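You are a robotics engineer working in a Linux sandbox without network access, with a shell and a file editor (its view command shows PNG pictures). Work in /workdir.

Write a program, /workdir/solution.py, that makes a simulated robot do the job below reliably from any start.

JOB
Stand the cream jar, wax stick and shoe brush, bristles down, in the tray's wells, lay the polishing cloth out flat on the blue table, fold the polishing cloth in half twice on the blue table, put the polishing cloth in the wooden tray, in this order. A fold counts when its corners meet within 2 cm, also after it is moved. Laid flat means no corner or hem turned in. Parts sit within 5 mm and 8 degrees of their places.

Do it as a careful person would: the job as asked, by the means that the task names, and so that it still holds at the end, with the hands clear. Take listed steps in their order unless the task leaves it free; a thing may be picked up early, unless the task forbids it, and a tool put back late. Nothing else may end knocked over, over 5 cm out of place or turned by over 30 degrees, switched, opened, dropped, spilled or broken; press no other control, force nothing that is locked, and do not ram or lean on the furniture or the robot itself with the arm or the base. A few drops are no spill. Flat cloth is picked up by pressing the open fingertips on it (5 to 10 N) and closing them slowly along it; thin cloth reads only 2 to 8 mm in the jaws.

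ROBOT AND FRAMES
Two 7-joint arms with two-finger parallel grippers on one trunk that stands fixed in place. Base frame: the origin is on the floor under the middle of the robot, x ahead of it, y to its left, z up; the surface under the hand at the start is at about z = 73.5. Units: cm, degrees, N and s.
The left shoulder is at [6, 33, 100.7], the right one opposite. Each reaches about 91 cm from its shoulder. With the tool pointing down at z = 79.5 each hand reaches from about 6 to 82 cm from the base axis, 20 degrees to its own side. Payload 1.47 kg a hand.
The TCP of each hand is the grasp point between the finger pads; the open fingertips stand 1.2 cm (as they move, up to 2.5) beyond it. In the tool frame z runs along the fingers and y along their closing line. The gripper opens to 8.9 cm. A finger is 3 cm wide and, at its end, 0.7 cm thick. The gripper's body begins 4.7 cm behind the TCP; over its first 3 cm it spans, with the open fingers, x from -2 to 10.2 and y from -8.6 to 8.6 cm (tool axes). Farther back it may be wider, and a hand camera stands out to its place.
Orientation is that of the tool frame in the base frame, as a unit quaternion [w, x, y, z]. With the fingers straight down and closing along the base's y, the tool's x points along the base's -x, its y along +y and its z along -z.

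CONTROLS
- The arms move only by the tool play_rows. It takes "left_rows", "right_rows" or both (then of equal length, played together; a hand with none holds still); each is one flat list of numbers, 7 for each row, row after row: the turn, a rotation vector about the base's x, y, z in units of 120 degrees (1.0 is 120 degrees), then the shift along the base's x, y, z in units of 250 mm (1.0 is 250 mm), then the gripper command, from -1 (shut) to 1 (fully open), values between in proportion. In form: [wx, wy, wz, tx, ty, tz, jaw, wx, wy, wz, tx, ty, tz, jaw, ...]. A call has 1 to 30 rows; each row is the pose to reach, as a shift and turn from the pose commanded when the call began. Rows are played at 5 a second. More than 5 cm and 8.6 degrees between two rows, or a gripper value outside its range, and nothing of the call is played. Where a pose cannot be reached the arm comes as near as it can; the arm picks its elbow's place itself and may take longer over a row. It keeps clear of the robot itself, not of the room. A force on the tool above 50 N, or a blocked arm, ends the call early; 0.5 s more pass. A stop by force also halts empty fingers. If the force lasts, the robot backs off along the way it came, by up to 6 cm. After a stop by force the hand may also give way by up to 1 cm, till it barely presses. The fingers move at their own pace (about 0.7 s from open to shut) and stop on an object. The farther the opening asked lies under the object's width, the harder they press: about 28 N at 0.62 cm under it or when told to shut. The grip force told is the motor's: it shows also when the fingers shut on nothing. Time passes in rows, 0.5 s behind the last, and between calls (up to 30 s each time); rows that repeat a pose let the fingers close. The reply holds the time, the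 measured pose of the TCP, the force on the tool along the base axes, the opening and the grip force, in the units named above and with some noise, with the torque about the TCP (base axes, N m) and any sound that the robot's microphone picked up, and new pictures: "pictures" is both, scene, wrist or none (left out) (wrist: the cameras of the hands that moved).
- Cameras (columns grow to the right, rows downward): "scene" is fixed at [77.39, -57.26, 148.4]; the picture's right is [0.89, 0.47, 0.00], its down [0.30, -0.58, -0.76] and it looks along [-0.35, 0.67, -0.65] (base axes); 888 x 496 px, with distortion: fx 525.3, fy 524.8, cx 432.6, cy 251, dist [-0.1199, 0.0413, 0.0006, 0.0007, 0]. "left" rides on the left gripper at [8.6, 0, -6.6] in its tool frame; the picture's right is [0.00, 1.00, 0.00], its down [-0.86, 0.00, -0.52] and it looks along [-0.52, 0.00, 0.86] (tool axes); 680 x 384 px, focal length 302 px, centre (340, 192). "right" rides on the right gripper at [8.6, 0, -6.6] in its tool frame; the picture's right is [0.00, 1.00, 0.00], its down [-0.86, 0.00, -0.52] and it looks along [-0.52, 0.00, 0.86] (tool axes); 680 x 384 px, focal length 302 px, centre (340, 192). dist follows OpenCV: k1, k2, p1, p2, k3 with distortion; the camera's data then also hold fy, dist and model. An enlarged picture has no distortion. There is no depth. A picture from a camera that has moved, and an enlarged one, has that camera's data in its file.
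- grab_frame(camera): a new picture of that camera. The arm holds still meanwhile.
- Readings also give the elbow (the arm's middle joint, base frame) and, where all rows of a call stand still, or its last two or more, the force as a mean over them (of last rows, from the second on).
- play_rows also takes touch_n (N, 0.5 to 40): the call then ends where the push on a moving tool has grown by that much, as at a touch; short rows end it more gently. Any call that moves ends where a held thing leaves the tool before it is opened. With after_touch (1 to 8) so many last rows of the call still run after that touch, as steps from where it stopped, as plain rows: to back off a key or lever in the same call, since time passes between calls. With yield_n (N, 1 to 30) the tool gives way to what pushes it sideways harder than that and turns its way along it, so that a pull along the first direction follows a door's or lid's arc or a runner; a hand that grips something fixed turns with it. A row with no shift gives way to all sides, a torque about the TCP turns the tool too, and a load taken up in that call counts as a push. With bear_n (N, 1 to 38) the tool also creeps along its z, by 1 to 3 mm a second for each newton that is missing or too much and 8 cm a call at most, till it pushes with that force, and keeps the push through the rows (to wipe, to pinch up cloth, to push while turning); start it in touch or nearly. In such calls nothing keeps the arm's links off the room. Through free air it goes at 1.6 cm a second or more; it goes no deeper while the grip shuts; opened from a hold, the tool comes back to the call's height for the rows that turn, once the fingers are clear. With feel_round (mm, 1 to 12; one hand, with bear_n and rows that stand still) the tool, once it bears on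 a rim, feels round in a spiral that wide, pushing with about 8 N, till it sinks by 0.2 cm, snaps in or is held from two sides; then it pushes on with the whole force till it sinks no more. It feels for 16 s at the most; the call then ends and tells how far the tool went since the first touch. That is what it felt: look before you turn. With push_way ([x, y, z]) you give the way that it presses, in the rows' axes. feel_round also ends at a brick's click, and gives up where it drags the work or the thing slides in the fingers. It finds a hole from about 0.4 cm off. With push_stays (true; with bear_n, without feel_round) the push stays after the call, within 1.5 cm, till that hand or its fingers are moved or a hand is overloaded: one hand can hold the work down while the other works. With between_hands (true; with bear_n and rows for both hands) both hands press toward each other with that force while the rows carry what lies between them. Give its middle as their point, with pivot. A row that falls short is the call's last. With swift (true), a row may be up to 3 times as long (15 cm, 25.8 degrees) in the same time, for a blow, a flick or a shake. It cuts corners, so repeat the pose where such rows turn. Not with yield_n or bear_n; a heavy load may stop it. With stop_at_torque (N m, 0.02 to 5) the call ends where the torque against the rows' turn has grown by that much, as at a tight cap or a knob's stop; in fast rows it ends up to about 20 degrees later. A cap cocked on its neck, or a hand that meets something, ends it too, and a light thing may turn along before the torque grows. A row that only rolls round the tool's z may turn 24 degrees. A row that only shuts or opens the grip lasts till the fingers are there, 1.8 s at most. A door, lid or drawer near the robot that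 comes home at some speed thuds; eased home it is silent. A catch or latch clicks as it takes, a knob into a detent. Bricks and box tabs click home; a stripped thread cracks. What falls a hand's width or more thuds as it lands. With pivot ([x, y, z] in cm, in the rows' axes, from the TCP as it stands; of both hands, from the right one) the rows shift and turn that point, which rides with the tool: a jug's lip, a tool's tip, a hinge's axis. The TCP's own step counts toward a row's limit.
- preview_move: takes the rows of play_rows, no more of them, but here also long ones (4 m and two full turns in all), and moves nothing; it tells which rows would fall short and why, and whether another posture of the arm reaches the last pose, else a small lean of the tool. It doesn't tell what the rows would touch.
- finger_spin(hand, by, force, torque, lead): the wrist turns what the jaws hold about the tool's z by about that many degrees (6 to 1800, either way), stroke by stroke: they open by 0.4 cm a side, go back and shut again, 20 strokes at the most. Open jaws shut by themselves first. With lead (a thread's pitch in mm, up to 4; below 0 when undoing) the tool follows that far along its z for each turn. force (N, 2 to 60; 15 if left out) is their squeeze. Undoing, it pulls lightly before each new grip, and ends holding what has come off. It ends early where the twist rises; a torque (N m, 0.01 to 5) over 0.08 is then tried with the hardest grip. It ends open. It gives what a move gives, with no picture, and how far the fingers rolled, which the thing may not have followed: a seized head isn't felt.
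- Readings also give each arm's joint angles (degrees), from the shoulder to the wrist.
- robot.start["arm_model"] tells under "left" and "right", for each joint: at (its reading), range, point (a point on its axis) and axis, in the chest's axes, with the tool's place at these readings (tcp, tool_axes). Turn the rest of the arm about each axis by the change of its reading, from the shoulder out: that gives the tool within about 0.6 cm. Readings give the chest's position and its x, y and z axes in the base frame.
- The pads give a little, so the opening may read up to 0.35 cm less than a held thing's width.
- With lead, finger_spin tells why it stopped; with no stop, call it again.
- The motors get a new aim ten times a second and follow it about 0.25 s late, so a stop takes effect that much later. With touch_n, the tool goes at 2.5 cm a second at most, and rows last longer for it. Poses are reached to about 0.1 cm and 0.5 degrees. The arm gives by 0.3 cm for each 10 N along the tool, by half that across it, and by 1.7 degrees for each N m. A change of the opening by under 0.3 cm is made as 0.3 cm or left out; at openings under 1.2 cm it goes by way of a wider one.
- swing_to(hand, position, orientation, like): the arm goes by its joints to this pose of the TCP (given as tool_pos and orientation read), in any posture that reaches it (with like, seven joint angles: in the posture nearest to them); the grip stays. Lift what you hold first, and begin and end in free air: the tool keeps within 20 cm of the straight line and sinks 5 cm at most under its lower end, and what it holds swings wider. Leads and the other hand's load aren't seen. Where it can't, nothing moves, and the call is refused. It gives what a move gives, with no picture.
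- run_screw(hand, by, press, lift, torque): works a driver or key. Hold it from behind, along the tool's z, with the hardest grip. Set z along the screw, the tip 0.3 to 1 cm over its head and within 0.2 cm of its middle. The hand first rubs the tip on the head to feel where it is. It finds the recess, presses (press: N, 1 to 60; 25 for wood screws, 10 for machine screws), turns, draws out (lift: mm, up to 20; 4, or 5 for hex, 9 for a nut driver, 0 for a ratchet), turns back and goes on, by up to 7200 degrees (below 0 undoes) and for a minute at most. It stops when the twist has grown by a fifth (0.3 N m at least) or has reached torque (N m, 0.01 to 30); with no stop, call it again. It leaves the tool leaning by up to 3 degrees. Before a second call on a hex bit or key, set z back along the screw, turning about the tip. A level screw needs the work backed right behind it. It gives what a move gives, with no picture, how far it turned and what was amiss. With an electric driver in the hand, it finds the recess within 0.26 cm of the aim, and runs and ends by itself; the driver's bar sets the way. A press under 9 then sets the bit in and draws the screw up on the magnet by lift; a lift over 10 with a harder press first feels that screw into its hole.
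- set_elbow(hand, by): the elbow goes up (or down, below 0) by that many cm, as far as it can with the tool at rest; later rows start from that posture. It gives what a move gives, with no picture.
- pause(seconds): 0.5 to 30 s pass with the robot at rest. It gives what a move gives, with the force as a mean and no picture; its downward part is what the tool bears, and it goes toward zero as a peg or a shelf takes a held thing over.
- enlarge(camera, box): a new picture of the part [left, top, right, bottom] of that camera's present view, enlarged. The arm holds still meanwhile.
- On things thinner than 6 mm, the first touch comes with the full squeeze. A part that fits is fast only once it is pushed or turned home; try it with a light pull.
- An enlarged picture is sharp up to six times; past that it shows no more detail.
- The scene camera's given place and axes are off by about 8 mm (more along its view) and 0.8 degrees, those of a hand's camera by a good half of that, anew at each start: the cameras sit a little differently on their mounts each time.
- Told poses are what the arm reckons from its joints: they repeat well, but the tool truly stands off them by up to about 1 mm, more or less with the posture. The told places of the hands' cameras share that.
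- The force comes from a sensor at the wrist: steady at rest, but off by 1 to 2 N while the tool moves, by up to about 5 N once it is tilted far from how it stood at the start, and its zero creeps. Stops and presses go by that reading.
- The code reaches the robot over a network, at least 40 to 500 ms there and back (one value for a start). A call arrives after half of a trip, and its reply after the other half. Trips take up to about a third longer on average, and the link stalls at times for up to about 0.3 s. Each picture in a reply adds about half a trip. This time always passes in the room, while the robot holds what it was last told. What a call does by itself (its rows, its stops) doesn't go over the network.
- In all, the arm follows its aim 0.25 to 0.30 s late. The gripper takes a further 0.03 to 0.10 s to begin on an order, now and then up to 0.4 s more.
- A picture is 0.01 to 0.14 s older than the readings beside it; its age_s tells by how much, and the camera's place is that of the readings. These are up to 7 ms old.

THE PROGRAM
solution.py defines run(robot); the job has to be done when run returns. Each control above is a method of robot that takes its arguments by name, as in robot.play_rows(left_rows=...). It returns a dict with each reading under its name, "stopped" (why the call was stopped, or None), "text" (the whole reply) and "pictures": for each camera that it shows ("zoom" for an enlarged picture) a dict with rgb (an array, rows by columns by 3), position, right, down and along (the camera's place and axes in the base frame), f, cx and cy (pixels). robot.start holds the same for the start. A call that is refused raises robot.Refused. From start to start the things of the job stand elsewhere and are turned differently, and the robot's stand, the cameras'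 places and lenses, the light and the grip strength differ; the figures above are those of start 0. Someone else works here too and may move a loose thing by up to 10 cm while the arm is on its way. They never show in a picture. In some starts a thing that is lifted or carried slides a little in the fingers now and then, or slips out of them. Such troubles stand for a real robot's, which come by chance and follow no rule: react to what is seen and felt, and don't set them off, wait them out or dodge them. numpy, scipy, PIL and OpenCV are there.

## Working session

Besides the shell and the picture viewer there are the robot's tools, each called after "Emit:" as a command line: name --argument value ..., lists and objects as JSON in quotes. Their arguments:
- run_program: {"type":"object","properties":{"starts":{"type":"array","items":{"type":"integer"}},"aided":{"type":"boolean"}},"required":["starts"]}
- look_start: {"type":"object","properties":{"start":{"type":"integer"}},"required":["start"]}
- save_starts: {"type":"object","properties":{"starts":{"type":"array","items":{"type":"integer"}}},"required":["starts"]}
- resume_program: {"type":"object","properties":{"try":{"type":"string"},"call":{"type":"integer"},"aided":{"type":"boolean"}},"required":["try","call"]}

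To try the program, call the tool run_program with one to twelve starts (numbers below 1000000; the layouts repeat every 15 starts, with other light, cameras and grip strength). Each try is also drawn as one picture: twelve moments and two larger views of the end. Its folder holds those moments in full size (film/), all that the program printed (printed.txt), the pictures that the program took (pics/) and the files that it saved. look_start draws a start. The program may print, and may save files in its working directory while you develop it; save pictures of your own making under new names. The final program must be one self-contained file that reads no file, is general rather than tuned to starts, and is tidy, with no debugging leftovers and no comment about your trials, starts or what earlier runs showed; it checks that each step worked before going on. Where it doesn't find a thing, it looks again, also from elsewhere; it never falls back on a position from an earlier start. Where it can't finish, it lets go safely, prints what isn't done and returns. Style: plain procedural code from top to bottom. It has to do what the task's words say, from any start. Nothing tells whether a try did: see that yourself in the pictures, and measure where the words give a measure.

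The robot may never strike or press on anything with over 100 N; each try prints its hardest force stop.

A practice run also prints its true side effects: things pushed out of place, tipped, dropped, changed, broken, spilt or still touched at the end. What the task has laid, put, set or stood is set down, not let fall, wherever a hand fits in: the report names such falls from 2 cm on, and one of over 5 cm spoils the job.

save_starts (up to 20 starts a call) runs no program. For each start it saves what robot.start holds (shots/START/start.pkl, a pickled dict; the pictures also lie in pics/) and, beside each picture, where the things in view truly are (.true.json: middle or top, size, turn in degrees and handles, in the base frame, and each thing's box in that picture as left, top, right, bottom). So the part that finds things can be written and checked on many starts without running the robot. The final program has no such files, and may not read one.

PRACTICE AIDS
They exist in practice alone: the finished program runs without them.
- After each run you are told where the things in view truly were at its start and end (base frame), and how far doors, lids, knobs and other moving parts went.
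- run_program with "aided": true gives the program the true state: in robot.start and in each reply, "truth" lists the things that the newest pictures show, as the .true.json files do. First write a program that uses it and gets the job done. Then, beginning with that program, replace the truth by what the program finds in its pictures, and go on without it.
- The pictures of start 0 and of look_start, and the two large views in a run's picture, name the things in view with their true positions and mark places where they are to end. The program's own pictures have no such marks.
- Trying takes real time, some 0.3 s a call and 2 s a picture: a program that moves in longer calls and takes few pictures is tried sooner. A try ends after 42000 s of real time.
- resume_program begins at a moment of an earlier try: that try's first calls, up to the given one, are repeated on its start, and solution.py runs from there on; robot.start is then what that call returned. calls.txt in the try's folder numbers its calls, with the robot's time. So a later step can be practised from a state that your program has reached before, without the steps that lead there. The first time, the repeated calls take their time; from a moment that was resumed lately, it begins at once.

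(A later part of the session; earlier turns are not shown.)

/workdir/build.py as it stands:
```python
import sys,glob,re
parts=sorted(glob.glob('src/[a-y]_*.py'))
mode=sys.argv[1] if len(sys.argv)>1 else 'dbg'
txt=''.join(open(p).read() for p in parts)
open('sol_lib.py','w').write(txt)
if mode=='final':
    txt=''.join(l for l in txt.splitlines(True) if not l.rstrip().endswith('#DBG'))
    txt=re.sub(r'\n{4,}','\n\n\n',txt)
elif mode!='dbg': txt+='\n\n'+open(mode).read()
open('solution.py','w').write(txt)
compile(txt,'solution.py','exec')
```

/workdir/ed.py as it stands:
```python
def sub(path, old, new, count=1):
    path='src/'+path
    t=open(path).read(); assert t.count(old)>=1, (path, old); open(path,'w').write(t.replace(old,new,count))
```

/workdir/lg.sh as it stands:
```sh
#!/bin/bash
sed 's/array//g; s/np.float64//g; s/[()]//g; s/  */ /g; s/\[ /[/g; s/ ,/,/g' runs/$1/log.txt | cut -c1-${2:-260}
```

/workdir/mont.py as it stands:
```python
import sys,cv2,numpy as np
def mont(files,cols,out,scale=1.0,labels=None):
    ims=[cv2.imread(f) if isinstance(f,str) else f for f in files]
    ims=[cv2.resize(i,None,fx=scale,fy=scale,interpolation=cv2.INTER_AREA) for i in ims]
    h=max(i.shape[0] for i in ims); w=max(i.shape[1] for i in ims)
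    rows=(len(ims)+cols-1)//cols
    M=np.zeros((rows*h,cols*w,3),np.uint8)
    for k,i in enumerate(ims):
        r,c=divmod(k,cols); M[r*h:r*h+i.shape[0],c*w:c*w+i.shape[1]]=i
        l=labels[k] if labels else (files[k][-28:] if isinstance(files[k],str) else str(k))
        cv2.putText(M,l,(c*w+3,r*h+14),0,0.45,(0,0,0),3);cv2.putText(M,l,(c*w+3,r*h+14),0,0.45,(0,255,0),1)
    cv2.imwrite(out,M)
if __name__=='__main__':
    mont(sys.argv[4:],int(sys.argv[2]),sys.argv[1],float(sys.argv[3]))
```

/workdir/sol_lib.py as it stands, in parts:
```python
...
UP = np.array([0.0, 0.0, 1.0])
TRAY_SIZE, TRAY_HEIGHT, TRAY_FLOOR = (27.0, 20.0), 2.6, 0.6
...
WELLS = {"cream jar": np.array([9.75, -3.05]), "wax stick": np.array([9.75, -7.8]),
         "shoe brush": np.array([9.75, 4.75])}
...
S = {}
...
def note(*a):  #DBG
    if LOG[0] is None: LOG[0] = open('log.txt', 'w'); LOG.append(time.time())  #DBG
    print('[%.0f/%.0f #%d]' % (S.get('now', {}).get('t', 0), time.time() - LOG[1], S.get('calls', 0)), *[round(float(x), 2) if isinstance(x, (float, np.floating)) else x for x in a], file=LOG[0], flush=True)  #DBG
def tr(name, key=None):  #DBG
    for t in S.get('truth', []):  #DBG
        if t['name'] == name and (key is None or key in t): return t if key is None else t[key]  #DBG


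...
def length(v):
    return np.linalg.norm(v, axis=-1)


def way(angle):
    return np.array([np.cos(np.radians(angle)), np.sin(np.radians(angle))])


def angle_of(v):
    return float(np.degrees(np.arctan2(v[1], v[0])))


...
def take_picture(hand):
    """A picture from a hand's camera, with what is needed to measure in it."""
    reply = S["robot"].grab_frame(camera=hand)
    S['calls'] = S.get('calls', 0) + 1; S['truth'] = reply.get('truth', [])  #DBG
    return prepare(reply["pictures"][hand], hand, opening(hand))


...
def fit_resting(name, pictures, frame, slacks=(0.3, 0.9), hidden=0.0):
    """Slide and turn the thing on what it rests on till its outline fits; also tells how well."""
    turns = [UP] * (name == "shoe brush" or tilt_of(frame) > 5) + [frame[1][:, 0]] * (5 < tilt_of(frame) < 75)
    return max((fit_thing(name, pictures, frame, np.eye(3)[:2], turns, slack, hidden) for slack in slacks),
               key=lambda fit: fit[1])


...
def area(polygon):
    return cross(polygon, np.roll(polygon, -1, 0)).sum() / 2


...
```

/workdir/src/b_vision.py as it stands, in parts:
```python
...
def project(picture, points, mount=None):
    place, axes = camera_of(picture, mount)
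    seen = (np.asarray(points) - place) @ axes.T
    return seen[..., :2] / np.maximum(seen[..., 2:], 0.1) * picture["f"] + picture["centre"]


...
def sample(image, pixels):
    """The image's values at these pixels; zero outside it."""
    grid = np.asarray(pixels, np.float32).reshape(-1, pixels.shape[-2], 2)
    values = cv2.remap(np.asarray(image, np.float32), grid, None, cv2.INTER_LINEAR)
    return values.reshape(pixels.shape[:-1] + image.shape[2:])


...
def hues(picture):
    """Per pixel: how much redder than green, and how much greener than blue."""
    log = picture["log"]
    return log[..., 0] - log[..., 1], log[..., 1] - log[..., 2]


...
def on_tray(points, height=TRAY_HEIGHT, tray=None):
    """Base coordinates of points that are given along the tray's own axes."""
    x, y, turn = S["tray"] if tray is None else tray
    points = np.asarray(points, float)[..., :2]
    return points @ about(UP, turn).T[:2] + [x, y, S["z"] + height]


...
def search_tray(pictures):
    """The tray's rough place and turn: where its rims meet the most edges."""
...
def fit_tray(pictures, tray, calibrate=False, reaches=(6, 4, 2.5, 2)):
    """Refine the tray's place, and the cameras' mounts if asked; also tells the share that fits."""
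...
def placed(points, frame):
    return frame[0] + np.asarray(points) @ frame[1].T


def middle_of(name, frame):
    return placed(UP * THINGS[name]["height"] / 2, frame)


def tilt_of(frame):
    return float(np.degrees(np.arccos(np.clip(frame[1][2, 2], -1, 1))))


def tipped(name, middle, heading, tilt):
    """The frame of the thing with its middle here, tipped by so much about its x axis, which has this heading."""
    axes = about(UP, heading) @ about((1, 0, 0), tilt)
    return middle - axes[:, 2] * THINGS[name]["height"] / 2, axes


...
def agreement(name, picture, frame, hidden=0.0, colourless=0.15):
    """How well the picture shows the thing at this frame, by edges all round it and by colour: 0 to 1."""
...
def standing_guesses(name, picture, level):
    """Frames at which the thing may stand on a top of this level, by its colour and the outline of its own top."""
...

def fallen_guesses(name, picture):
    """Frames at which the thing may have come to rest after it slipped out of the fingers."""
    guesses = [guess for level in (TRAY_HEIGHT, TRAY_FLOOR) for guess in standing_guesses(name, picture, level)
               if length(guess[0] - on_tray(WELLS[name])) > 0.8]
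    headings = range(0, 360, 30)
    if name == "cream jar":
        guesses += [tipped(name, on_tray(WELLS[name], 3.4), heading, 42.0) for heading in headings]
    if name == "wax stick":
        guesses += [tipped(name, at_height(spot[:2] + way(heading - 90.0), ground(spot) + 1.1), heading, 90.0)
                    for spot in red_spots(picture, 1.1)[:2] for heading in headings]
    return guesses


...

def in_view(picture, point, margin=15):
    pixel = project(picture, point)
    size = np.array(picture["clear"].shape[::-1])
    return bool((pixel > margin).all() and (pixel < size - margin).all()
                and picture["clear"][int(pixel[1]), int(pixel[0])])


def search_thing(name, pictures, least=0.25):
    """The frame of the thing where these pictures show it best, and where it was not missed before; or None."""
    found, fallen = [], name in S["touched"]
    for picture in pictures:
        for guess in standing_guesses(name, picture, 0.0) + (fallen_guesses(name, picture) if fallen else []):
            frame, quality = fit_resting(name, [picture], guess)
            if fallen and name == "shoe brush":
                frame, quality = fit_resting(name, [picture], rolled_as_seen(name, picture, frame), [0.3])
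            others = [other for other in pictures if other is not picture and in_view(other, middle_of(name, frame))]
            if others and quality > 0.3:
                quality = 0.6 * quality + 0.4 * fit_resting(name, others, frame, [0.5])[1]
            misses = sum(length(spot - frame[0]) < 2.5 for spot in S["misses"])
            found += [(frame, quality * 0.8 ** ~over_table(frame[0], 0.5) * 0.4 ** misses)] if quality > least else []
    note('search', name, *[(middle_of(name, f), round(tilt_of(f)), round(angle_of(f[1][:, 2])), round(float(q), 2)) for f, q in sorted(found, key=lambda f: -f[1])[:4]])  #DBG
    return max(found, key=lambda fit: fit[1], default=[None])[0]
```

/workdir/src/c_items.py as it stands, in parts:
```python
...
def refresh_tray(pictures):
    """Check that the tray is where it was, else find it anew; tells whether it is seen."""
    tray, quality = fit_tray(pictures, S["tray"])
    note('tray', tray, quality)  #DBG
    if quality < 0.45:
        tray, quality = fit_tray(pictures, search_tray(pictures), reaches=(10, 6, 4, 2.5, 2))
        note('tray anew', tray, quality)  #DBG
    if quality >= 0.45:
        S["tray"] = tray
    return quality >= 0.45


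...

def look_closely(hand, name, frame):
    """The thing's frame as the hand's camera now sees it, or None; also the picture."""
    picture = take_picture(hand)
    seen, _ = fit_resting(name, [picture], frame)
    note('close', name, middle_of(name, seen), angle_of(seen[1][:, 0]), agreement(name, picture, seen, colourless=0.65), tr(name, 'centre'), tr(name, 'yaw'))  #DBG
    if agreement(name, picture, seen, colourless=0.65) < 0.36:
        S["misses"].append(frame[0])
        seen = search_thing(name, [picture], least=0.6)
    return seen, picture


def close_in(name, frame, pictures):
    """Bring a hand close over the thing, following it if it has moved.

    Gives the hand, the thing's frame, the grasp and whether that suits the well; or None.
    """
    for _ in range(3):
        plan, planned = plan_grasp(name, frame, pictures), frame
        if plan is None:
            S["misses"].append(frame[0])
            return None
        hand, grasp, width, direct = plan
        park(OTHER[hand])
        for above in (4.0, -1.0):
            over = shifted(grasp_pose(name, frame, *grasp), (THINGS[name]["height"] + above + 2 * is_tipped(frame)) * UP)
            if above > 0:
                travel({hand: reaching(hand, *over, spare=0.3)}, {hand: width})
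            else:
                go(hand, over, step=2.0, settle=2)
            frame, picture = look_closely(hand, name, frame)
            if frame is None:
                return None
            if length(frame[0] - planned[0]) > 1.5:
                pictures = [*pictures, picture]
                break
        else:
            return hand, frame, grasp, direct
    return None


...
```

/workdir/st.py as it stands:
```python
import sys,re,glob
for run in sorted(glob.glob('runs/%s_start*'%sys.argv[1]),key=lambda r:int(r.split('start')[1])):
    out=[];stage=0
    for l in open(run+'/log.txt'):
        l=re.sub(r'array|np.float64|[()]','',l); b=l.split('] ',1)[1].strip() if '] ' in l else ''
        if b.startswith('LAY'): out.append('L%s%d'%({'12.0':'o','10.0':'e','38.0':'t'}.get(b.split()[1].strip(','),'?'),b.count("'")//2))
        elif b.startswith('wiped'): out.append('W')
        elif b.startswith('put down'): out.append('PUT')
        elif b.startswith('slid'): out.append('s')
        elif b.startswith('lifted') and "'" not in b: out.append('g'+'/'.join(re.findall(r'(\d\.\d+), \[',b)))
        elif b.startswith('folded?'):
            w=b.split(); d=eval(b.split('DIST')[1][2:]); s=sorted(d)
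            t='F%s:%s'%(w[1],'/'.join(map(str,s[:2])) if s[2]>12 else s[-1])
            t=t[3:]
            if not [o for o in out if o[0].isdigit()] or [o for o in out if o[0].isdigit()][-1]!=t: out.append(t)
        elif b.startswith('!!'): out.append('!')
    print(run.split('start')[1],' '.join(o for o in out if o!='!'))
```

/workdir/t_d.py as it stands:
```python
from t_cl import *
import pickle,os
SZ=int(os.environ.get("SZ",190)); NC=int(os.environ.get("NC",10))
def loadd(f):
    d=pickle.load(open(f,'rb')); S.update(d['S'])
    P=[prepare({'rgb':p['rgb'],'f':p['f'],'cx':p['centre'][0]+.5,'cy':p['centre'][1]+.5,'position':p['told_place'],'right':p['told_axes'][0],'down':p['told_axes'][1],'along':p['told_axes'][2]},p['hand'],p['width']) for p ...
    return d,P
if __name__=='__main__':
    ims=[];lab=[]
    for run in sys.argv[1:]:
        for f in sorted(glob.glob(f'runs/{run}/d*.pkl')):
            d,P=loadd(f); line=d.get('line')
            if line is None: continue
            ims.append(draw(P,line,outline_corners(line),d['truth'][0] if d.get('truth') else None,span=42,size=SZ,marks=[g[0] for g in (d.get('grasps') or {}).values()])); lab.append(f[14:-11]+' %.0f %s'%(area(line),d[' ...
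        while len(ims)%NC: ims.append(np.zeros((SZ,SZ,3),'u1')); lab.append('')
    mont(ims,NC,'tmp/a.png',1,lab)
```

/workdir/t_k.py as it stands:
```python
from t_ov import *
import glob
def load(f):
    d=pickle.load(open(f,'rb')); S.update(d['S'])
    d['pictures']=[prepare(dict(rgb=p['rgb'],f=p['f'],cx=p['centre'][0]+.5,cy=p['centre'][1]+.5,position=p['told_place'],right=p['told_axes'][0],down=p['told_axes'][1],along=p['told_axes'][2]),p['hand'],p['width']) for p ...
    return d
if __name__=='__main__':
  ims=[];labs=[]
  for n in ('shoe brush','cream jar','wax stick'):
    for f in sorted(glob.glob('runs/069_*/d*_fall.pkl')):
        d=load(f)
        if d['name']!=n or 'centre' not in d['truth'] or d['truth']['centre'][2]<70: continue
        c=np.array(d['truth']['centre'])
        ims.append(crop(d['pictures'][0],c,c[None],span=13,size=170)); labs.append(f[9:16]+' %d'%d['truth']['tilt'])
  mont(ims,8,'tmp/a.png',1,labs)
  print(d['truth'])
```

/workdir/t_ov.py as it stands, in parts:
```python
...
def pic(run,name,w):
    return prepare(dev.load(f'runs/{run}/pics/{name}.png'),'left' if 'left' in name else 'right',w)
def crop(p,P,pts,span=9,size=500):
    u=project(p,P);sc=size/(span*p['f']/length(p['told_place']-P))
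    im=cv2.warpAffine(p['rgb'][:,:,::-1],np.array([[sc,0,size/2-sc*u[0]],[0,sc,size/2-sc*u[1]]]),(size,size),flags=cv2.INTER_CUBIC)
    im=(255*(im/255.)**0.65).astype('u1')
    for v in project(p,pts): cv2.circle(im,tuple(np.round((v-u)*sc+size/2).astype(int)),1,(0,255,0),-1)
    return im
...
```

```bash
cd /workdir && for s in 0 7 11; do echo == $s; ./lg.sh 070_start$s 400 | grep -v "search\|tray \[\|hold \[" | sed 's/\(\.[0-9]\)[0-9]*/\1/g; s/^\[[^]]*\] //' | awk '{k=$1$2; if(k!=p) print; p=k}' | cut -c1-100 | tr '\n' ';' | sed 's/plan/\nplan/g' | cut -c1-230; echo; done; ./lg.sh 070_start0 150 | grep "search cream" | head -4; ./lg.sh 070_start7 150 | grep "tray" | cut -c1-60 | tail -8
```

```text
== 0
table z 73.4 [0.1 0.1 0. ];survey [52.0 19.9 0.1] 0.9 {'left': [0.0, -0.1, -0.1, 0.0, 0.3, 0.2], 'right': [0.1, 0.6, 0.3, -0.0,;unwind right [79.0, -17.5, -57.4, 122.4, -37.5, 42.5, 41.8] [22.3, -9.2, -5.8, 124.1, -15.7, 36.0, 2;
plan cream jar 0.3, 'left', -75.0, 10, 0, 6.8, np.True_;close cream jar [75.2 15.1 75.4] 0.0 0.9 [75.2, 15.1, 75.5] -47.0;gripped 4.4 26.2 [0.4 -0.6 0.3];carry at 3.8;
plan cream jar 0.0, 'left', 45.0, 0, 0, 6.8, np.True_;close cream jar [69.6 16.4 75.4] 0.0 0.2 [69.7, 16.0, 75.7] -90.0;
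plan cream jar inf, None;close cream jar [65.2 10.9 78.0] 0.0 0.1 [69.7, 16.0, 75.7] -90.0;
plan cream jar 8.3, 'left', -80.6, 5, 0, 6.8, np.False_;close cream jar [61.8 17.2 76.8] 176.8 0.3 [69.7, 16.0, 75.7] -90.0;
plan cream jar 0.0, 'left', 45.0, 0, 0, 6.8, np.True_;close cream jar [69.6 16.3 75.4] 0.0 0.3 [69.7, 16.0, 75.7] -90.0;
plan cream jar 0.0, 'left', 45.0, 0, 0, 6.8, np.True_;close cream jar [69.6 16.4 75.4] 0.0 0.3 [69.7, 16.0, 75.7] -90.0;
plan cream jar 0.0, 'left', 0.0, 0, 0, 6.8, np.True_;close cream jar [66.1 15.7 78.0] 0.0 0.1 [69.7, 16.0, 75.7] -90.0;
plan cream jar 0.0, 'left', 75.0, 0, 0, 6.8, np.True_;close cream jar [39.2 32.7 75.4] 0.0 0.1 [69.7, 16.0, 75.7] -90.0;
plan cream jar 0.0, 'left', 45.0, 0, 0, 6.8, np.True_;close cream jar [69.6 16.4 75.4] 0.0 0.2 [69.7, 16.0, 75.7] -90.0;
plan wax stick 0.7, 'left', 0.0, 10, 0, 4.6, np.True_;close wax stick [76.1 22.0 76.3] 0.0 0.8 [76.1, 22.1, 76.4] -179.0;gripped 2.1 26.1 [0.3 0. -0.1];carry at 4.8;
plan wax stick 0.0, 'left', 0.0, 0, 0, 4.6, np.True_;close wax stick [64.9 14.3 78.9] 0.0 0.7 [64.9, 14.4, 79.0] 113.0;gripped 2.1 27.2 [0.2 0.1 0.1];carry at 3.8;lower [0. 0.] 2.0 [0.4 0. 0.4] [-0.0, 0.0, 0.0] 2.1;lower [0.2 0. ]
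plan shoe brush 0.0, 'left', 89.9, 0, 0, 5.8, np.True_;close shoe brush [71.0 23.9 75.2 ] 89.7 1.0 [71.0, 24.0, 75.2] -90.0;gripped 3.3 26.3 [0.3 0. 0.1];carry at 3.8;in well shoe brush [-0.0 0.2 0. ] 0.2 [51.9, 23.3, 75.8] 90;
plan shoe brush 0.0, 'left', -89.8, 0, 0, 5.8, np.True_;close shoe brush [61.7 21.5 77.8 ] 90.9 0.3 [51.9, 23.3, 75.8] -65.0;
plan shoe brush 11.3, 'left', 25.7, -25, 0, 8.8, np.False_;close shoe brush [52.0 23.2 75.8 ] 115.2 0.7 [51.9, 23.3, 75.8] -65.0;gripped 8.4 27.5 [0.2 -0.1 0.7];carry at 7.8;
plan shoe brush 0.0, 'left', -2.8, 0, 0, 5.8, np.True_;close shoe brush [52.5 -1.9 75.2 ] 176.9 1.0 [52.5, -1.8, 75.2] 177.0;gripped 3.3 26.7 [0.4 0. 0.2];carry at 7.8;lower [0. 0.] 0.0 [0.3 0.2 0.2] [-0.0, 0.0, 0.0] 3.3;in well s

== 7
table z 73.4 [0.1 -0.2 0.5];survey [51.9 20.0 0.1] 0.9 {'left': [0.0, 0.1, -0.3, -0.2, 0.3, -0.1], 'right': [-0.0, 0.5, 0.0, -0.;
plan cream jar 0.3, 'left', 75.0, -10, 0, 6.8, np.True_;close cream jar [70.7 6.1 75.4] 0.0 0.8 [70.8, 6.2, 75.5] 71.0;gripped 4.4 26.0 [0.4 -0.2 0.1];carry at 3.8;
plan cream jar 0.3, 'left', 15.0, 10, 0, 6.8, np.True_;close cream jar [72.4 7.0 75.4] 0.0 0.3 [72.7, 7.1, 75.7] 103.0;unwind right [136.8, -27.4, -102.5, 113.6, -61.6, 45.7, 65.8] [51.0, -10.8, -32.8, 123.3, -24.1, 38.;
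plan cream jar 3.2, 'right', 120.0, -20, 0, 6.8, np.True_;close cream jar [78.8 -31.4 75.4] 0.0 0.0 [72.7, 7.1, 75.7] 103.0;
plan cream jar 1.0, 'left', -90.0, 10, 0, 6.8, np.True_;close cream jar [70.4 -0.9 75.4] 0.0 0.1 [72.7, 7.1, 75.7] 103.0;
plan cream jar 8.2, 'left', 90.1, 0, 0, 6.8, np.False_;close cream jar [61.7 16.4 76.8] -178.1 0.3 [72.7, 7.1, 75.7] 103.0;
plan cream jar 0.3, 'left', 15.0, 10, 0, 6.8, np.True_;close cream jar [72.4 7.2 75.4] 0.0 0.4 [72.7, 7.1, 75.7] 103.0;unwind left [-72.0, -6.6, 75.3, 130.6, 11.8, 20.3, -4.9] [-11.4, -10.2, 26.3, 124.0, -5.9, 35.7, 19.;
plan cream jar 4.8, 'left', 0.0, 20, 0, 6.8, np.True_;close cream jar [84.0 24.2 75.4] 0.0 0.1 [72.7, 7.1, 75.7] 103.0;
plan cream jar 8.0, 'left', -5.9, 0, 0, 6.8, np.False_;close cream jar [61.1 17.0 76.8] 85.0 0.2 [72.7, 7.1, 75.7] 103.0;
plan cream jar 0.0, 'left', 75.0, 0, 0, 6.8, np.True_;close cream jar [39.1 32.6 75.4] 0.0 0.0 [72.7, 7.1, 75.7] 103.0;
plan cream jar 0.8, 'left', -60.0, 10, 0, 6.8, np.True_;close cream jar [74.6 14.1 75.4] 0.0 0.3 [72.7, 7.1, 75.7] 103.0;
plan wax stick 0.0, 'left', 0.0, 0, 0, 4.6, np.True_;close wax stick [68.8 25.0 76.3] 0.0 0.8 [68.9, 25.0, 76.4] 7.0;gripped 2.1 27.4 [0.5 -0.3 -0.1];carry at 3.8;
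plan wax stick 10.6, 'left', -146.8, -20, 0, 4.6, np.False_;close wax stick [60.4 15.9 77.1] -68.1 0.3 [61.5, 16.3, 77.0] -45.0;gripped 2.1 27.2 [0.6 0. -0.4];carry at 3.8;unwind left [60.2, -3.1, -57.0, 130.4, -12.0, 20.7, 12.8] 
plan wax stick 9.2, 'left', -119.0, -20, 0, 4.6, np.False_;close wax stick [52.5 -0.1 74.5] -29.5 0.9 [52.6, -0.1, 74.6] 151.0;gripped 2.1 26.6 [0.2 -0.4 -0.6];carry at 3.8;unwind left [-122.7, 34.8, 160.1, 141.2, -39.1, 52.4, 57.
plan wax stick 0.0, 'left', 0.0, 0, 0, 4.6, np.True_;close wax stick [52.1 -9.3 76.3] 0.0 1.0 [52.2, -9.4, 76.4] -164.0;gripped 2.1 27.2 [0.8 -0.4 -0.5];carry at 3.8;lower [0. 0.] -0.0 [0. -0.5 -0.3] [0.0, 0.0, 0.0] 2.1;in well wa
plan shoe brush 0.3, 'left', -66.4, 10, 0, 5.8, np.True_;close shoe brush [74.0 15.8 75.2 ] 114.0 1.0 [74.1, 15.9, 75.2] 114.0;gripped 3.3 27.2 [0.8 -0.4 -0.6];carry at 3.8;
plan shoe brush 0.9, 'left', 83.5, 0, 0, 5.8, np.True_;close shoe brush [68.3 21.2 75.2 ] 83.4 0.9 [68.4, 21.3, 75.2] 84.0;gripped 3.3 26.9 [0.5 -0.8 -0.1];carry at 3.8;lower [0. 0.] -0.0 [0.2 0.1 -0.6] [-0.0, 0.0, 0.0] 3.3;in wel

== 11
table z 73.4 [0.2 0. 0.3];survey [51.9 20.0 0.0] 0.9 {'left': [0.2, 0.2, 0.7, -0.4, 0.4, 0.2], 'right': [-0., -0.2, -1.0, 0.6,;unwind right [118.8, 30.4, -111.5, 123.0, 34.2, 40.6, -8.7] [42.2, -9.9, -24.8, 123.5, -20.6, 37.5, ;
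plan cream jar 0.0, 'left', 0.0, 0, 0, 6.8, np.True_;close cream jar [57.2 3.3 75.4] 0.0 0.9 [57.3, 3.3, 75.5] -127.0;gripped 4.4 26.5 [0.3 0. 0.1];carry at 3.8;
plan cream jar 0.0, 'left', 0.0, 0, 0, 6.8, np.True_;close cream jar [59.3 10.6 78.0] 0.0 0.9 [59.4, 10.6, 78.1] -173.0;gripped 4.4 23.9 [0.1 0.1 0.2];carry at 3.8;lower [0. 0.] -0.0 [0.2 -0.1 0.4] [-0.0, 0.0, 0.0] 4.4;in well cre
plan wax stick 0.0, 'left', 0.0, 0, 0, 4.6, np.True_;close wax stick [68.8 26.6 76.3] 0.0 0.7 [68.9, 26.7, 76.4] -94.0;gripped 2.1 25.2 [0.4 0. 0.1];carry at 3.8;
plan wax stick 30.5, 'left', 0.3, 0, 0, 4.6, np.False_;close wax stick [69.7 18.6 74.5] 89.3 1.0 [69.7, 18.7, 74.6] -90.0;gripped 2.1 27.2 [0.1 -0.2 0. ];carry at 5.8;unwind left [-108.5, 4.2, 111.9, 130.1, -13.9, 21.2, 13.9] [-7.
plan wax stick 9.6, 'left', -91.1, -20, 0, 4.6, np.False_;close wax stick [51.6 -0.8 74.5] -0.2 0.9 [51.7, -0.8, 74.6] 180.0;gripped 2.1 27.0 [0.2 0.4 0.2];carry at 3.8;unwind left [-70.1, -50.9, 58.9, 115.4, -127.3, -66.1, 158.9]
plan wax stick 0.0, 'left', 0.0, 0, 0, 4.6, np.True_;close wax stick [59.2 -0.8 76.3] 0.0 1.0 [59.2, -0.8, 76.4] -164.0;gripped 2.1 26.0 [0.4 -0.2 0.2];carry at 3.8;lower [0. 0.] 0.0 [-0.1 -0.2 0.4] [0.0, -0.0, 0.0] 2.1;in well wa
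plan shoe brush 0.1, 'left', 22.0, 0, 0, 5.8, np.True_;close shoe brush [69.6 4.3 75.2] 21.5 0.6 [69.7, 4.5, 75.2] 22.0;gripped 3.3 27.1 [0.3 -0.3 -0.3];carry at 7.8;
plan shoe brush 30.5, 'left', 17.1, 0, 0, 8.8, np.False_;close shoe brush [73.1 17.3 75.2] 108.2 1.0 [73.0, 17.4, 75.2] 108.0;gripped 8.4 27.4 [0.9 -0.1 1.9];carry at 7.8;
plan shoe brush 10.2, 'left', -90.8, -25, 0, 8.8, np.False_;close shoe brush [51.7 -0.7 75.2] -0.2 0.7 [51.9, -0.7, 75.2] 0.0;gripped 8.4 27.6 [-0.6 0.2 0.7];carry at 3.8;unwind left [-118.5, 35.7, 156.7, 141.0, -41.6, 53.7, 59.5]
plan shoe brush 0.0, 'left', 0.0, 0, 0, 5.8, np.True_;close shoe brush [51.7 -9.3 75.2] -0.5 0.9 [51.8, -9.4, 75.2] 0.0;gripped 3.3 27.4 [0.5 0. 0. ];carry at 7.8;lower [0. 0.] 0.0 [-0.1 -0.2 0.7] [0.0, -0.0, 0.0] 3.3;in well shoe

[45/28 #19] search cream jar [75.34, 15.08, 75.45], 0, 0, 0.98 [75.36, 15.18, 75.45], 0, 0, 0.97
[78/64 #37] search cream jar [70.04, 15.89, 75.45], 0, 0, 0.55 [70.03, 16.27, 75.45], 0, 0, 0.43
[88/75 #40] search cream jar
[93/82 #43] search cream jar [76.45, -37.46, 75.45], 0, 0, 0.21 [69.77, 16.31, 75.45], 0, 0, 0.18 [69.61, 14.07, 75.45], 0, 0, 0.11
[297/283 #128] tray [51.43 20.77 -4.74] 0.45
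[340/319 #143] tray [51.44 21. -5.08] 0.44
[340/320 #143] search_tray 0.76 [51.25 18.75 -6. ]
[340/320 #143] tray anew [51.21 18.55 -5.02] 0.96
[365/344 #154] tray [51.24 18.44 -4.99] 0.87
[378/355 #162] tray [51.2 18.45 -5.1 ] 0.95
[412/387 #180] tray [51.21 18.47 -5.04] 0.96
[438/416 #191] tray [51.28 18.41 -5.1 ] 0.61
```

```bash
cd /workdir && cat > t_m.py <<'E'
from t_k import *
ims=[]
for s,c in ((0,(69.7,16,75.7)),(7,(72.7,7.1,75.7))):
    load(sorted(glob.glob(f'runs/069_start{s}/d*_fall.pkl'))[0])
    fs=sorted(glob.glob(f'runs/070_start{s}/pics/*_left.png'))[8:11]
    for f in fs:
        p=pic(f'070_start{s}',f.split('/')[-1][:-4],6.8); ims.append(crop(p,np.array(c),np.array([c]),span=8,size=220))
mont(ims,6,'tmp/a.png',1)
E
python3 t_m.py
```

```text
(no output)
```

View /workdir/tmp/a.png

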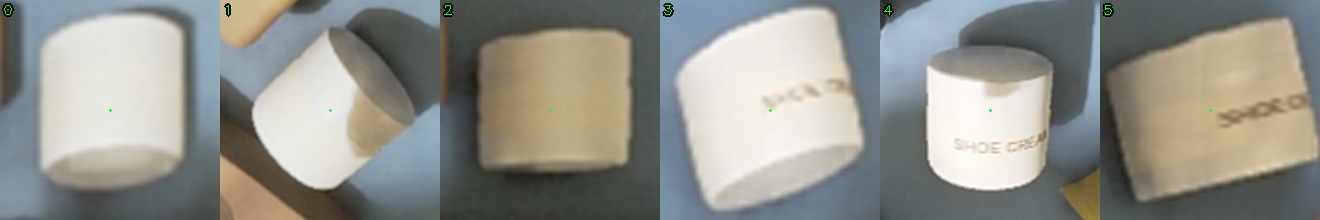

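```bash
cd /workdir && python3 - <<'E'
from ed import sub
B='b_vision.py'
sub(B,'''def fallen_guesses(name, picture):
    """Frames at which the thing may have come to rest after it slipped out of the fingers."""
    guesses = [guess for level in (TRAY_HEIGHT, TRAY_FLOOR) for guess in standing_guesses(name, picture, level)
               if length(guess[0] - on_tray(WELLS[name])) > 0.8]
    headings = range(0, 360, 30)
    if name == "cream jar":
        guesses += [tipped(name, on_tray(WELLS[name], 3.4), heading, 42.0) for heading in headings]
''','''def fallen_guesses(name, picture):
    """Frames at which the thing may have come to rest after it slipped out of the fingers."""
    guesses = [guess for level in (0.0, TRAY_FLOOR, TRAY_HEIGHT) for guess in standing_guesses(name, picture, level)
               if length(guess[0] - on_tray(WELLS[name])) > 0.8]
    headings = range(0, 360, 30)
    if name == "cream jar":
        guesses += [tipped(name, foot + 2.2 * UP, heading, 90.0) for foot, _ in guesses for heading in headings[:6]]
        guesses += [tipped(name, on_tray(WELLS[name], 3.4), heading, 42.0) for heading in headings]
''')
sub(B,'''def in_view(''','''def ended_as_seen(name, picture, frame):
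    """The lying jar's frame, turned end for end if its yellowish label is seen where its white lid should be."""
    ends = [frame, tipped(name, middle_of(name, frame), angle_of(frame[1][:, 0]) + 180.0, 90.0)]
    band = np.array([[*2.2 * way(angle), z] for angle in range(40, 141, 5) for z in np.arange(0.7, 1.5, 0.1)])
    return max(ends, key=lambda own: sample(hues(picture)[1], project(picture, placed(band, own))).mean())


def in_view(''')
sub(B,'''standing_guesses(name, picture, 0.0) + (fallen_guesses(name, picture) if fallen else []):''','''fallen_guesses(name, picture) if fallen else standing_guesses(name, picture, 0.0):''')
sub('c_items.py','''        seen = search_thing(name, [picture], least=0.6)
''','''        seen = search_thing(name, [picture], least=0.6)
    elif name == "cream jar" and tilt_of(seen) > 75:
        seen = ended_as_seen(name, picture, seen)
''')
sub('c_items.py','''    if quality < 0.45:
        tray, quality = fit_tray(pictures, search_tray(pictures), reaches=(10, 6, 4, 2.5, 2))
''','''    if quality < 0.6:
        anew = fit_tray(pictures, search_tray(pictures), reaches=(10, 6, 4, 2.5, 2))
        tray, quality = max((tray, quality), anew, key=lambda fit: fit[1])
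''')
sub('c_items.py','< 0.36:','< 0.4:')
E
python3 build.py; cat > t_m.py <<'E'
from t_k import *
n='cream jar'
L.note=lambda *a:None
for s,c in ((0,(69.7,16,75.7)),(7,(72.7,7.1,75.7))):
    load(sorted(glob.glob(f'runs/069_start{s}/d*_fall.pkl'))[0]);S['touched']={n};S['misses']=[]
    for f in sorted(glob.glob(f'runs/070_start{s}/pics/*_left.png'))[8:24]:
        p=pic(f'070_start{s}',f.split('/')[-1][:-4],6.8)
        if not in_view(p,c): continue
        fr=search_thing(n,[p])
        if fr is None: print('none',end=' | ');continue
        print(round(p['told_place'][2]-73.5),round(float(length(middle_of(n,fr)-c)),1),round(tilt_of(fr)),round(agreement(n,p,fr),2),round(angle_of(ended_as_seen(n,p,fr)[1][:,2])),end=' | ')
    print()
E
python3 t_m.py
```

```text
42 0.5 0 0.41 90 | 19 0.2 90 1.0 -179 | 34 0.4 0 0.44 90 | 42 0.3 0 0.55 0 | 22 0.1 90 0.81 -1 | 42 0.3 0 0.62 90 | 23 0.2 90 0.32 93 | 42 0.5 0 0.46 90 | 19 0.2 90 0.95 -180 | 34 0.5 0 0.41 90 | 19 0.2 90 0.91 -180 | 42 0.3 0 0.5 0 | 22 0.1 90 0.83 180 | 42 0.3 0 0.55 90 | 42 0.5 0 0.41 90 | 
42 0.7 0 0.37 90 | 21 0.1 90 0.99 13 | 34 0.3 90 0.47 22 | 21 0.4 90 0.3 105 | 42 0.6 0 0.31 90 | 42 0.8 0 0.34 90 | 21 0.1 90 0.99 13 | 16 16.3 24 0.41 -80 | 34 0.9 90 0.37 20 | 22 0.1 90 0.95 14 | 42 0.4 90 0.39 57 | 
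```

```bash
cd /workdir && python3 - <<'E'
C='c_items.py'
t=open('src/'+C).read();a=t.index('def look_closely(');b=t.index('def close_in')
open('src/'+C,'w').write(t[:a]+'''def look_closely(hand, name, frame):
    """The thing's frame as the hand's camera now sees it, or None; also the picture."""
    picture = take_picture(hand)
    seen, _ = fit_resting(name, [picture], frame)
    quality = agreement(name, picture, seen, colourless=0.65)
    note('close', name, middle_of(name, seen), angle_of(seen[1][:, 0]), quality, tr(name, 'centre'), tr(name, 'yaw'))  #DBG
    if quality < 0.6:
        seen = search_thing(name, [picture], least=0.6) or (seen if quality > 0.36 else None)
    if seen is None:
        S["misses"].append(frame[0])
    elif name == "cream jar" and tilt_of(seen) > 75:
        seen = ended_as_seen(name, picture, seen)
    return seen, picture


'''+t[b:])
E
python3 st.py 062; for r in 22 29; do ./lg.sh 062_start$r 250 | grep -B4 "put down"; done
```

```text
15 Lo1 Le2 Lt2 0.4/2.6 s 0.7/2.5 s 0.4/2.5 g0.29/0.29 2.4 s s 0.9 g0.38/0.38 0.7
16 Lo1 Le2 Lt2 0.3/0.5 s 0.5/0.7 g0.25/0.29 1.4 s 1.5 s 1.4 g0.4/0.4 1.5
17 Lo1 Lt2 Le2 Lt2 0.4/0.5 s 0.4/0.6 g0.28/0.25 1.1 s 1.3 g0.45/0.39 0.9
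18 Le2 Le2 Lt2 Le2 Lt2 0.7/0.7 s 0.5/0.6 g1.15/0.29 0.7/2.8 g0.35/0.96 0.8/2.1 g0.38/1.15 0.8/1.7 s 0.7/1.2 g0.06/1.15 0.7/1.7 g0.35/0.93 0.8/1.6
19 Le2 Le2 Le2 Le2 Lt2 Le2 W Lt2 0.4/1.1 s 0.5/1.0 g0.32/0.27 1.8 s 2.0 g0.41/0.41 1.6
20 Le2 Lt2 0.8/0.8 s 0.8/1.1 g0.29/0.24 1.1 s 1.3 g0.43/0.36 2.9 s 2.3 g0.36/0.36 2.5 g0.24/0.41 1.7 s 1.8 g0.43/0.41 1.5
21 Le2 Lt2 0.1/0.3 s g0.2/0.28 1.2 s g0.32/0.41 g0.48/0.41
22 Le2 Le2 PUT PUT Le1 Le2 Lt2 0.3/0.5 s g0.24/0.2 18.7 s 18.6 g0.4/0.4 18.5
23 Lo1 Le2 Le2 Le2 Le2 Lt2 0.6/0.6 s 0.6/0.7 g0.24/0.27 0.9 s 1.0 s 0.8 g0.41/0.48 0.7
24 Le2 Le2 Lt2 W Le2 0.3/1.0 s 0.5/1.0 g0.28/0.28 2.4 s 2.7 g0.44/0.44 2.2
25 Lo1 Le2 Lt2 0.5/1.0 s 0.6/0.9 g0.19/0.29 1.0 s 1.4 g0.38/0.93 1.6 g0.38/0.96 1.4 s 1.7 g0.38/0.35 s g0.38/0.32 1.6
29 Lo1 Le2 Le2 Le2 PUT Le2 Lt2 PUT Le2 Lt2 Le2 Le2 1.0/6.1 s 0.8/7.5 g0.32/0.16 0.8/7.6 g0.32/0.16 0.9/8.0 s 0.9/7.9 g0.28/0.2 15.6 s 15.5 s g0.4/0.4 16.0
[229/538 #101] closed 0.84, 24.2, 6.1 0.52, 3.4, 7.5
[230/559 #102] lifted 'left', 0.6, 17.7 'right', 0.24, 28.4
[230/559 #102] LAY 10.0, 0.0, 33.0 ['left', 'right']
[231/570 #103] !! stopped in row 1 left hand: the arm was blocked arm near the other arm; the commanded pose is now the measured one
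[231/570 #103] put down ['left', 'right'] ['left', 'right']
[234/607 #105] !! right hand out of reach, approached as far as the arm can: row 2 row 2: the arm would meet the other arm; short by 1.2 cm and 0.0 degrees
[234/607 #105] !! stopped in row 2 left hand: the arm was blocked arm near the other arm; the commanded pose is now the measured one
[235/616 #106] !! stopped in row 1 left hand: the arm was blocked arm near the other arm; the commanded pose is now the measured one
[235/616 #106] put down ['left'] ['left']
[344/1209 #159] !! left hand out of reach, approached as far as the arm can: row 1 row 1: the arm would meet the other arm; short by 1.1 cm and 0.0 degrees
[345/1218 #160] !! left hand out of reach, approached as far as the arm can: row 2 row 2: the arm would meet the other arm; short by 1.9 cm and 0.0 degrees
[346/1226 #161] !! left hand out of reach, approached as far as the arm can: row 1 row 1: the arm would meet the other arm; short by 1.3 cm and 0.0 degrees
[347/1233 #162] !! left hand out of reach, approached as far as the arm can: row 2 row 2: the arm would meet the other arm; short by 0.9 cm and 0.0 degrees
[347/1233 #162] put down ['left', 'right'] ['left', 'right']
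--
[437/1675 #201] !! left hand out of reach, approached as far as the arm can: row 1 row 1: the arm would meet the other arm; short by 2.7 cm and 7.0 degrees
[438/1684 #202] !! left hand out of reach, approached as far as the arm can: row 1 row 1: the arm would meet the other arm; short by 2.6 cm and 6.0 degrees
[439/1691 #203] !! left hand out of reach, approached as far as the arm can: row 1 row 1: the arm would meet the other arm; short by 2.5 cm and 6.0 degrees
[440/1698 #204] !! left hand out of reach, approached as far as the arm can: row 1 row 1: the arm would meet the other arm; short by 2.6 cm and 6.0 degrees
[440/1698 #204] put down ['left', 'right'] ['left', 'right']
```

```bash
cd /workdir && python3 build.py && cat jut.py && python3 jut.py 062 | cut -c1-200
```

```text
import sys,re,glob,pickle
from t_d import *
np.set_printoptions(precision=1,suppress=True,linewidth=200)
for run in sorted(glob.glob('runs/%s_start*'%sys.argv[1])):
    G={}
    for l in open(run+'/log.txt'):
        l=re.sub(r'array|np.float64|[()]','',l); b=l.split('] ',1)[1].strip() if '] ' in l else ''
        if b.startswith('lifted') and "'" not in b: G[int(l.split('#')[1].split(']')[0])]='/'.join(re.findall(r'(\d\.\d+), \[',b))
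    fs=sorted(glob.glob(run+'/d*_see.pkl')); ns=[int(f[-11:-8]) for f in fs]
    for f,n,m in zip(fs,ns,ns[1:]):
        g=[v for k,v in G.items() if n<k<m]
        d=pickle.load(open(f,'rb')); S.update(d['S']); line=d['line']; near,far=near_and_far(line)
        if near[0]>S['edge']+0.3: L0=length(far-near)
        if not g: continue
        c=np.array(d['truth'][0]); c=c[c[:,0]<37]
        o=[S['edge']-np.median(line[(np.abs(line[:,1]-near[1]-s*5.7)<1.2)&(line[:,0]<near[0]+3),0]) for s in (1,0,-1)]
        print(run[-2:],'strip' if area(line)>300 else 'square',g[0],'o L/M/R',np.array(o),'box',round(S['edge']-near[0],1),'len',round(length(far-near)-L0,1),'true',np.sort(34-c[:,0]),'edge %.2f'%S['edge'])
15 strip 0.29/0.29 o L/M/R [1.3 1.1 1. ] box 1.7 len 0.2 true [0.9 1.1] edge 33.98
15 square 0.38/0.38 o L/M/R [1.7 1.8 1.3] box 1.9 len -0.1 true [1.  1.  1.1 1.4] edge 34.00
16 strip 0.25/0.29 o L/M/R [1.7 1.6 1.5] box 1.7 len -0.2 true [1.3 1.5] edge 34.11
16 square 0.4/0.4 o L/M/R [1.7 1.5 1.5] box 1.9 len -0.1 true [-0.1  0.7  0.8  1.3] edge 34.06
17 strip 0.28/0.25 o L/M/R [2.3 1.4 1.2] box 2.4 len 0.4 true [1.  1.2] edge 34.15
17 square 0.45/0.39 o L/M/R [2.3 2.3 2.3] box 2.3 len 0.1 true [0.9 1.5 1.6 1.7] edge 34.12
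18 strip 1.15/0.29 o L/M/R [2.2 1.2 1.6] box 2.2 len -0.3 true [1.  1.5] edge 34.03
18 strip 0.35/0.96 o L/M/R [1.4 1.1 2. ] box 2.5 len -0.2 true [-0.6  1.9] edge 34.03
18 strip 0.38/1.15 o L/M/R [1.2 1.3 1.6] box 2.2 len -0.9 true [0.7 2.5] edge 34.05
18 strip 0.06/1.15 o L/M/R [0.9 1.  1.8] box 2.2 len -0.6 true [0.7 1.6] edge 34.08
18 strip 0.35/0.93 o L/M/R [1.4 1.3 1.5] box 2.0 len -1.0 true [0.6 2.2] edge 34.11
19 strip 0.32/0.27 o L/M/R [1.8 1.7 1.5] box 1.9 len 0.0 true [1.  1.4] edge 34.03
19 square 0.41/0.41 o L/M/R [2.3 1.8 1.6] box 2.3 len -0.1 true [0.1 0.8 1.5 1.8] edge 34.07
20 strip 0.29/0.24 o L/M/R [1.8 1.5 1.2] box 2.1 len 0.1 true [0.9 1.4] edge 34.03
20 square 0.43/0.36 o L/M/R [2.  2.2 1.9] box 2.3 len -0.3 true [1.2 1.4 1.9 2. ] edge 34.03
20 square 0.36/0.36 o L/M/R [1.9 1.8 1.6] box 2.1 len -0.1 true [-0.5  0.3  0.6  0.7] edge 34.04
20 square 0.24/0.41 o L/M/R [1.2 1.2 0.9] box 1.6 len 0.2 true [-1.8 -0.2  0.2  0.4] edge 34.03
20 square 0.43/0.41 o L/M/R [1.9 1.8 1.4] box 2.0 len -0.2 true [0.9 1.  1.2 1.2] edge 34.06
21 strip 0.2/0.28 o L/M/R [1.8 1.7 1.4] box 2.0 len -0.1 true [1.3 1.4] edge 34.10
21 square 0.32/0.41 o L/M/R [2.1 2.4 1.7] box 2.5 len 0.1 true [0.9 1.3 1.5 1.8] edge 34.05
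21 square 0.48/0.41 o L/M/R [1.5 1.6 0.9] box 1.6 len -0.1 true [0.5 0.7 0.9 1.2] edge 34.10
22 strip 0.24/0.2 o L/M/R [1.8 1.5 1.2] box 1.8 len 0.1 true [1.2 1.5] edge 33.69
22 square 0.4/0.4 o L/M/R [1.8 1.7 1.6] box 2.0 len -0.8 true [2.1 2.3 2.6] edge 33.57
23 strip 0.24/0.27 o L/M/R [1.9 1.7 1.2] box 1.9 len -0.1 true [1.1 1.5] edge 34.05
23 square 0.41/0.48 o L/M/R [1.9 1.7 1.3] box 1.9 len -0.1 true [0.8 0.9 1.1 1.3] edge 34.11
24 strip 0.28/0.28 o L/M/R [2.1 1.8 1.6] box 2.2 len 0.1 true [1.  1.4] edge 34.05
24 square 0.44/0.44 o L/M/R [2.3 2.1 1.5] box 2.3 len -0.2 true [0.1 1.1 1.7 1.8] edge 34.05
25 strip 0.19/0.29 o L/M/R [1.8 1.8 1.4] box 1.9 len -0.3 true [1.3 1.5] edge 33.99
25 square 0.38/0.93 o L/M/R [2.2 2.2 1.8] box 2.4 len 0.1 true [1.6 1.6 1.8 2. ] edge 34.00
25 square 0.38/0.96 o L/M/R [1.9 2.  1.4] box 2.2 len 0.2 true [1.1 1.1 1.4 1.7] edge 34.01
25 square 0.38/0.35 o L/M/R [1.8 1.7 1.6] box 1.9 len 0.3 true [0.9 1.2 1.4 1.4] edge 34.00
25 square 0.38/0.32 o L/M/R [1.8 2.  2. ] box 2.1 len 0.4 true [1.  1.2 1.4 1.4] edge 34.03
29 strip 0.32/0.16 o L/M/R [2.  1.1 1.2] box 2.0 len -0.2 true [-1.5  0.9] edge 33.97
29 strip 0.32/0.16 o L/M/R [2.3 1.3 1.4] box 2.5 len 0.2 true [-1.2  1.6] edge 33.95
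29 strip 0.28/0.2 o L/M/R [1.6 0.9 0.5] box 1.6 len -0.1 true [-1.7  0.6] edge 33.93
29 square 0.4/0.4 o L/M/R [1.8 1.3 1.6] box 1.8 len -0.5 true [1.  1.2 1.6] edge 34.02
```

```bash
cd /workdir && cat > ply.py <<'E'
import sys,re,glob,pickle
from t_d import *
np.set_printoptions(precision=1,suppress=True,linewidth=200,sign=' ',floatmode='fixed')
A=[]
for run in sorted(sum([glob.glob('runs/%s_start*'%r) for r in sys.argv[1:]],[])):
    D=[pickle.load(open(f,'rb')) for f in sorted(glob.glob(run+'/d*_see.pkl'))]
    for a,b in zip(D,D[1:]):
        if a['line'] is None or b['line'] is None or not a['truth'] or not b['truth']: continue
        if area(a['line'])>380 and area(b['line'])<260:
            c,e=np.array(a['truth'][0]),np.array(b['truth'][0])
            o=np.argsort(c[:,0]); n,f=o[:2],o[2:]
            f=f[np.argsort(c[f,2]+e[f,2])]            # bottom, top
            bn=[k for k in n if (k-f[0])%2][0]; tn=[k for k in n if k!=bn][0]
            m=e[f].mean(0)
            row=np.r_[(c[tn]-c[bn])[:2],(c[f[1]]-c[f[0]])[:2],e[tn]-m,e[bn]-m]
            print(run[5:8],run[-3:],'near T-B',row[:2],'far T-B',row[2:4],'| after: inner',row[4:7],'outer',row[7:],'max %.1f'%cdist(e,e).max())
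            if cdist(e,e).max()<4: A.append(row)
print(np.mean(A,0),np.std(A,0))
E
python3 ply.py 062; grep "near edge" runs/062_start22/log.txt | awk '{printf "%s/%s ", $5,$6}'
```

```text
062 t15 near T-B [ 0.2 -0.1] far T-B [ 1.6 -1.9] | after: inner [ 1.0 -0.7  0.0] outer [ 0.8 -0.6  0.6] max 2.4
062 t16 near T-B [ 0.2  0.0] far T-B [ 0.1 -0.2] | after: inner [ 0.7 -0.4  0.4] outer [-0.8 -0.2  0.6] max 1.4
062 t17 near T-B [ 0.2  0.1] far T-B [-0.1 -0.3] | after: inner [ 0.1 -0.1  0.2] outer [-0.8 -0.2  0.5] max 1.1
062 t19 near T-B [ 0.4  0.2] far T-B [ 0.7  0.7] | after: inner [-1.1 -0.2  0.9] outer [ 0.5 -0.4  0.8] max 1.8
062 t20 near T-B [ 0.5 -0.4] far T-B [ 0.7 -0.2] | after: inner [ 0.5  0.0  0.2] outer [-0.1  0.4  0.8] max 1.1
062 t21 near T-B [ 0.1  0.0] far T-B [ 0.0 -0.1] | after: inner [ 0.4  0.2  0.4] outer [-0.6  0.7  0.7] max 1.2
062 t22 near T-B [-0.3  0.0] far T-B [-0.2 -0.4] | after: inner [-0.4 -0.3  0.6] outer [-14.0  12.2   1.2] max 18.7
062 t23 near T-B [ 0.4  0.0] far T-B [-0.5  0.3] | after: inner [ 0.4  0.3  0.5] outer [-0.1  0.2  0.6] max 0.9
062 t24 near T-B [-0.4 -0.1] far T-B [-0.7 -0.7] | after: inner [ 0.4 -0.4  0.3] outer [-1.4  0.3  1.5] max 2.4
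062 t25 near T-B [ 0.2  0.3] far T-B [ 0.3 -0.9] | after: inner [ 0.2  0.0  0.2] outer [-0.2  0.3  0.5] max 1.0
062 t29 near T-B [ 2.3  7.5] far T-B [ 0.8  0.4] | after: inner [-10.2  11.6   0.8] outer [-0.2  0.2  0.9] max 15.6
[ 0.2  0.0  0.2 -0.4  0.3 -0.1  0.4 -0.3  0.0  0.7] [ 0.2  0.2  0.7  0.7  0.6  0.3  0.2  0.6  0.4  0.3]
33.4/0 33.82/135 33.4/1 33.79/135 33.86/135 33.82/136 33.89/135 33.69/104 33.82/136 33.57/89 33.8/132 
```

```bash
cd /workdir && cat > v6.py <<'E'
import sys,glob,json,numpy as np,cv2
from mont import mont
def hovers(run):
    out=[]
    for f in sorted(glob.glob(f'runs/{run}/pics/*_[lr]*t.json')):
        d=json.load(open(f))
        if d['position'][0]<35 and d['position'][2]<92: out.append(f[:-5]+'.png')
    return out
if __name__=='__main__':
    fs=[hovers(a.split(':')[0])[int(k)] for a in sys.argv[1:] for k in a.split(':')[1:]]
    mont([cv2.imread(f)[:,170:510] for f in fs],4,'tmp/a.png',1,[f[5:16]+f[-13:-4] for f in fs])
E
python3 v6.py 062_start22:0:1 062_start24:0:1 062_start25:0:1 062_start18:0 062_start20:1
```

```text
(no output)
```

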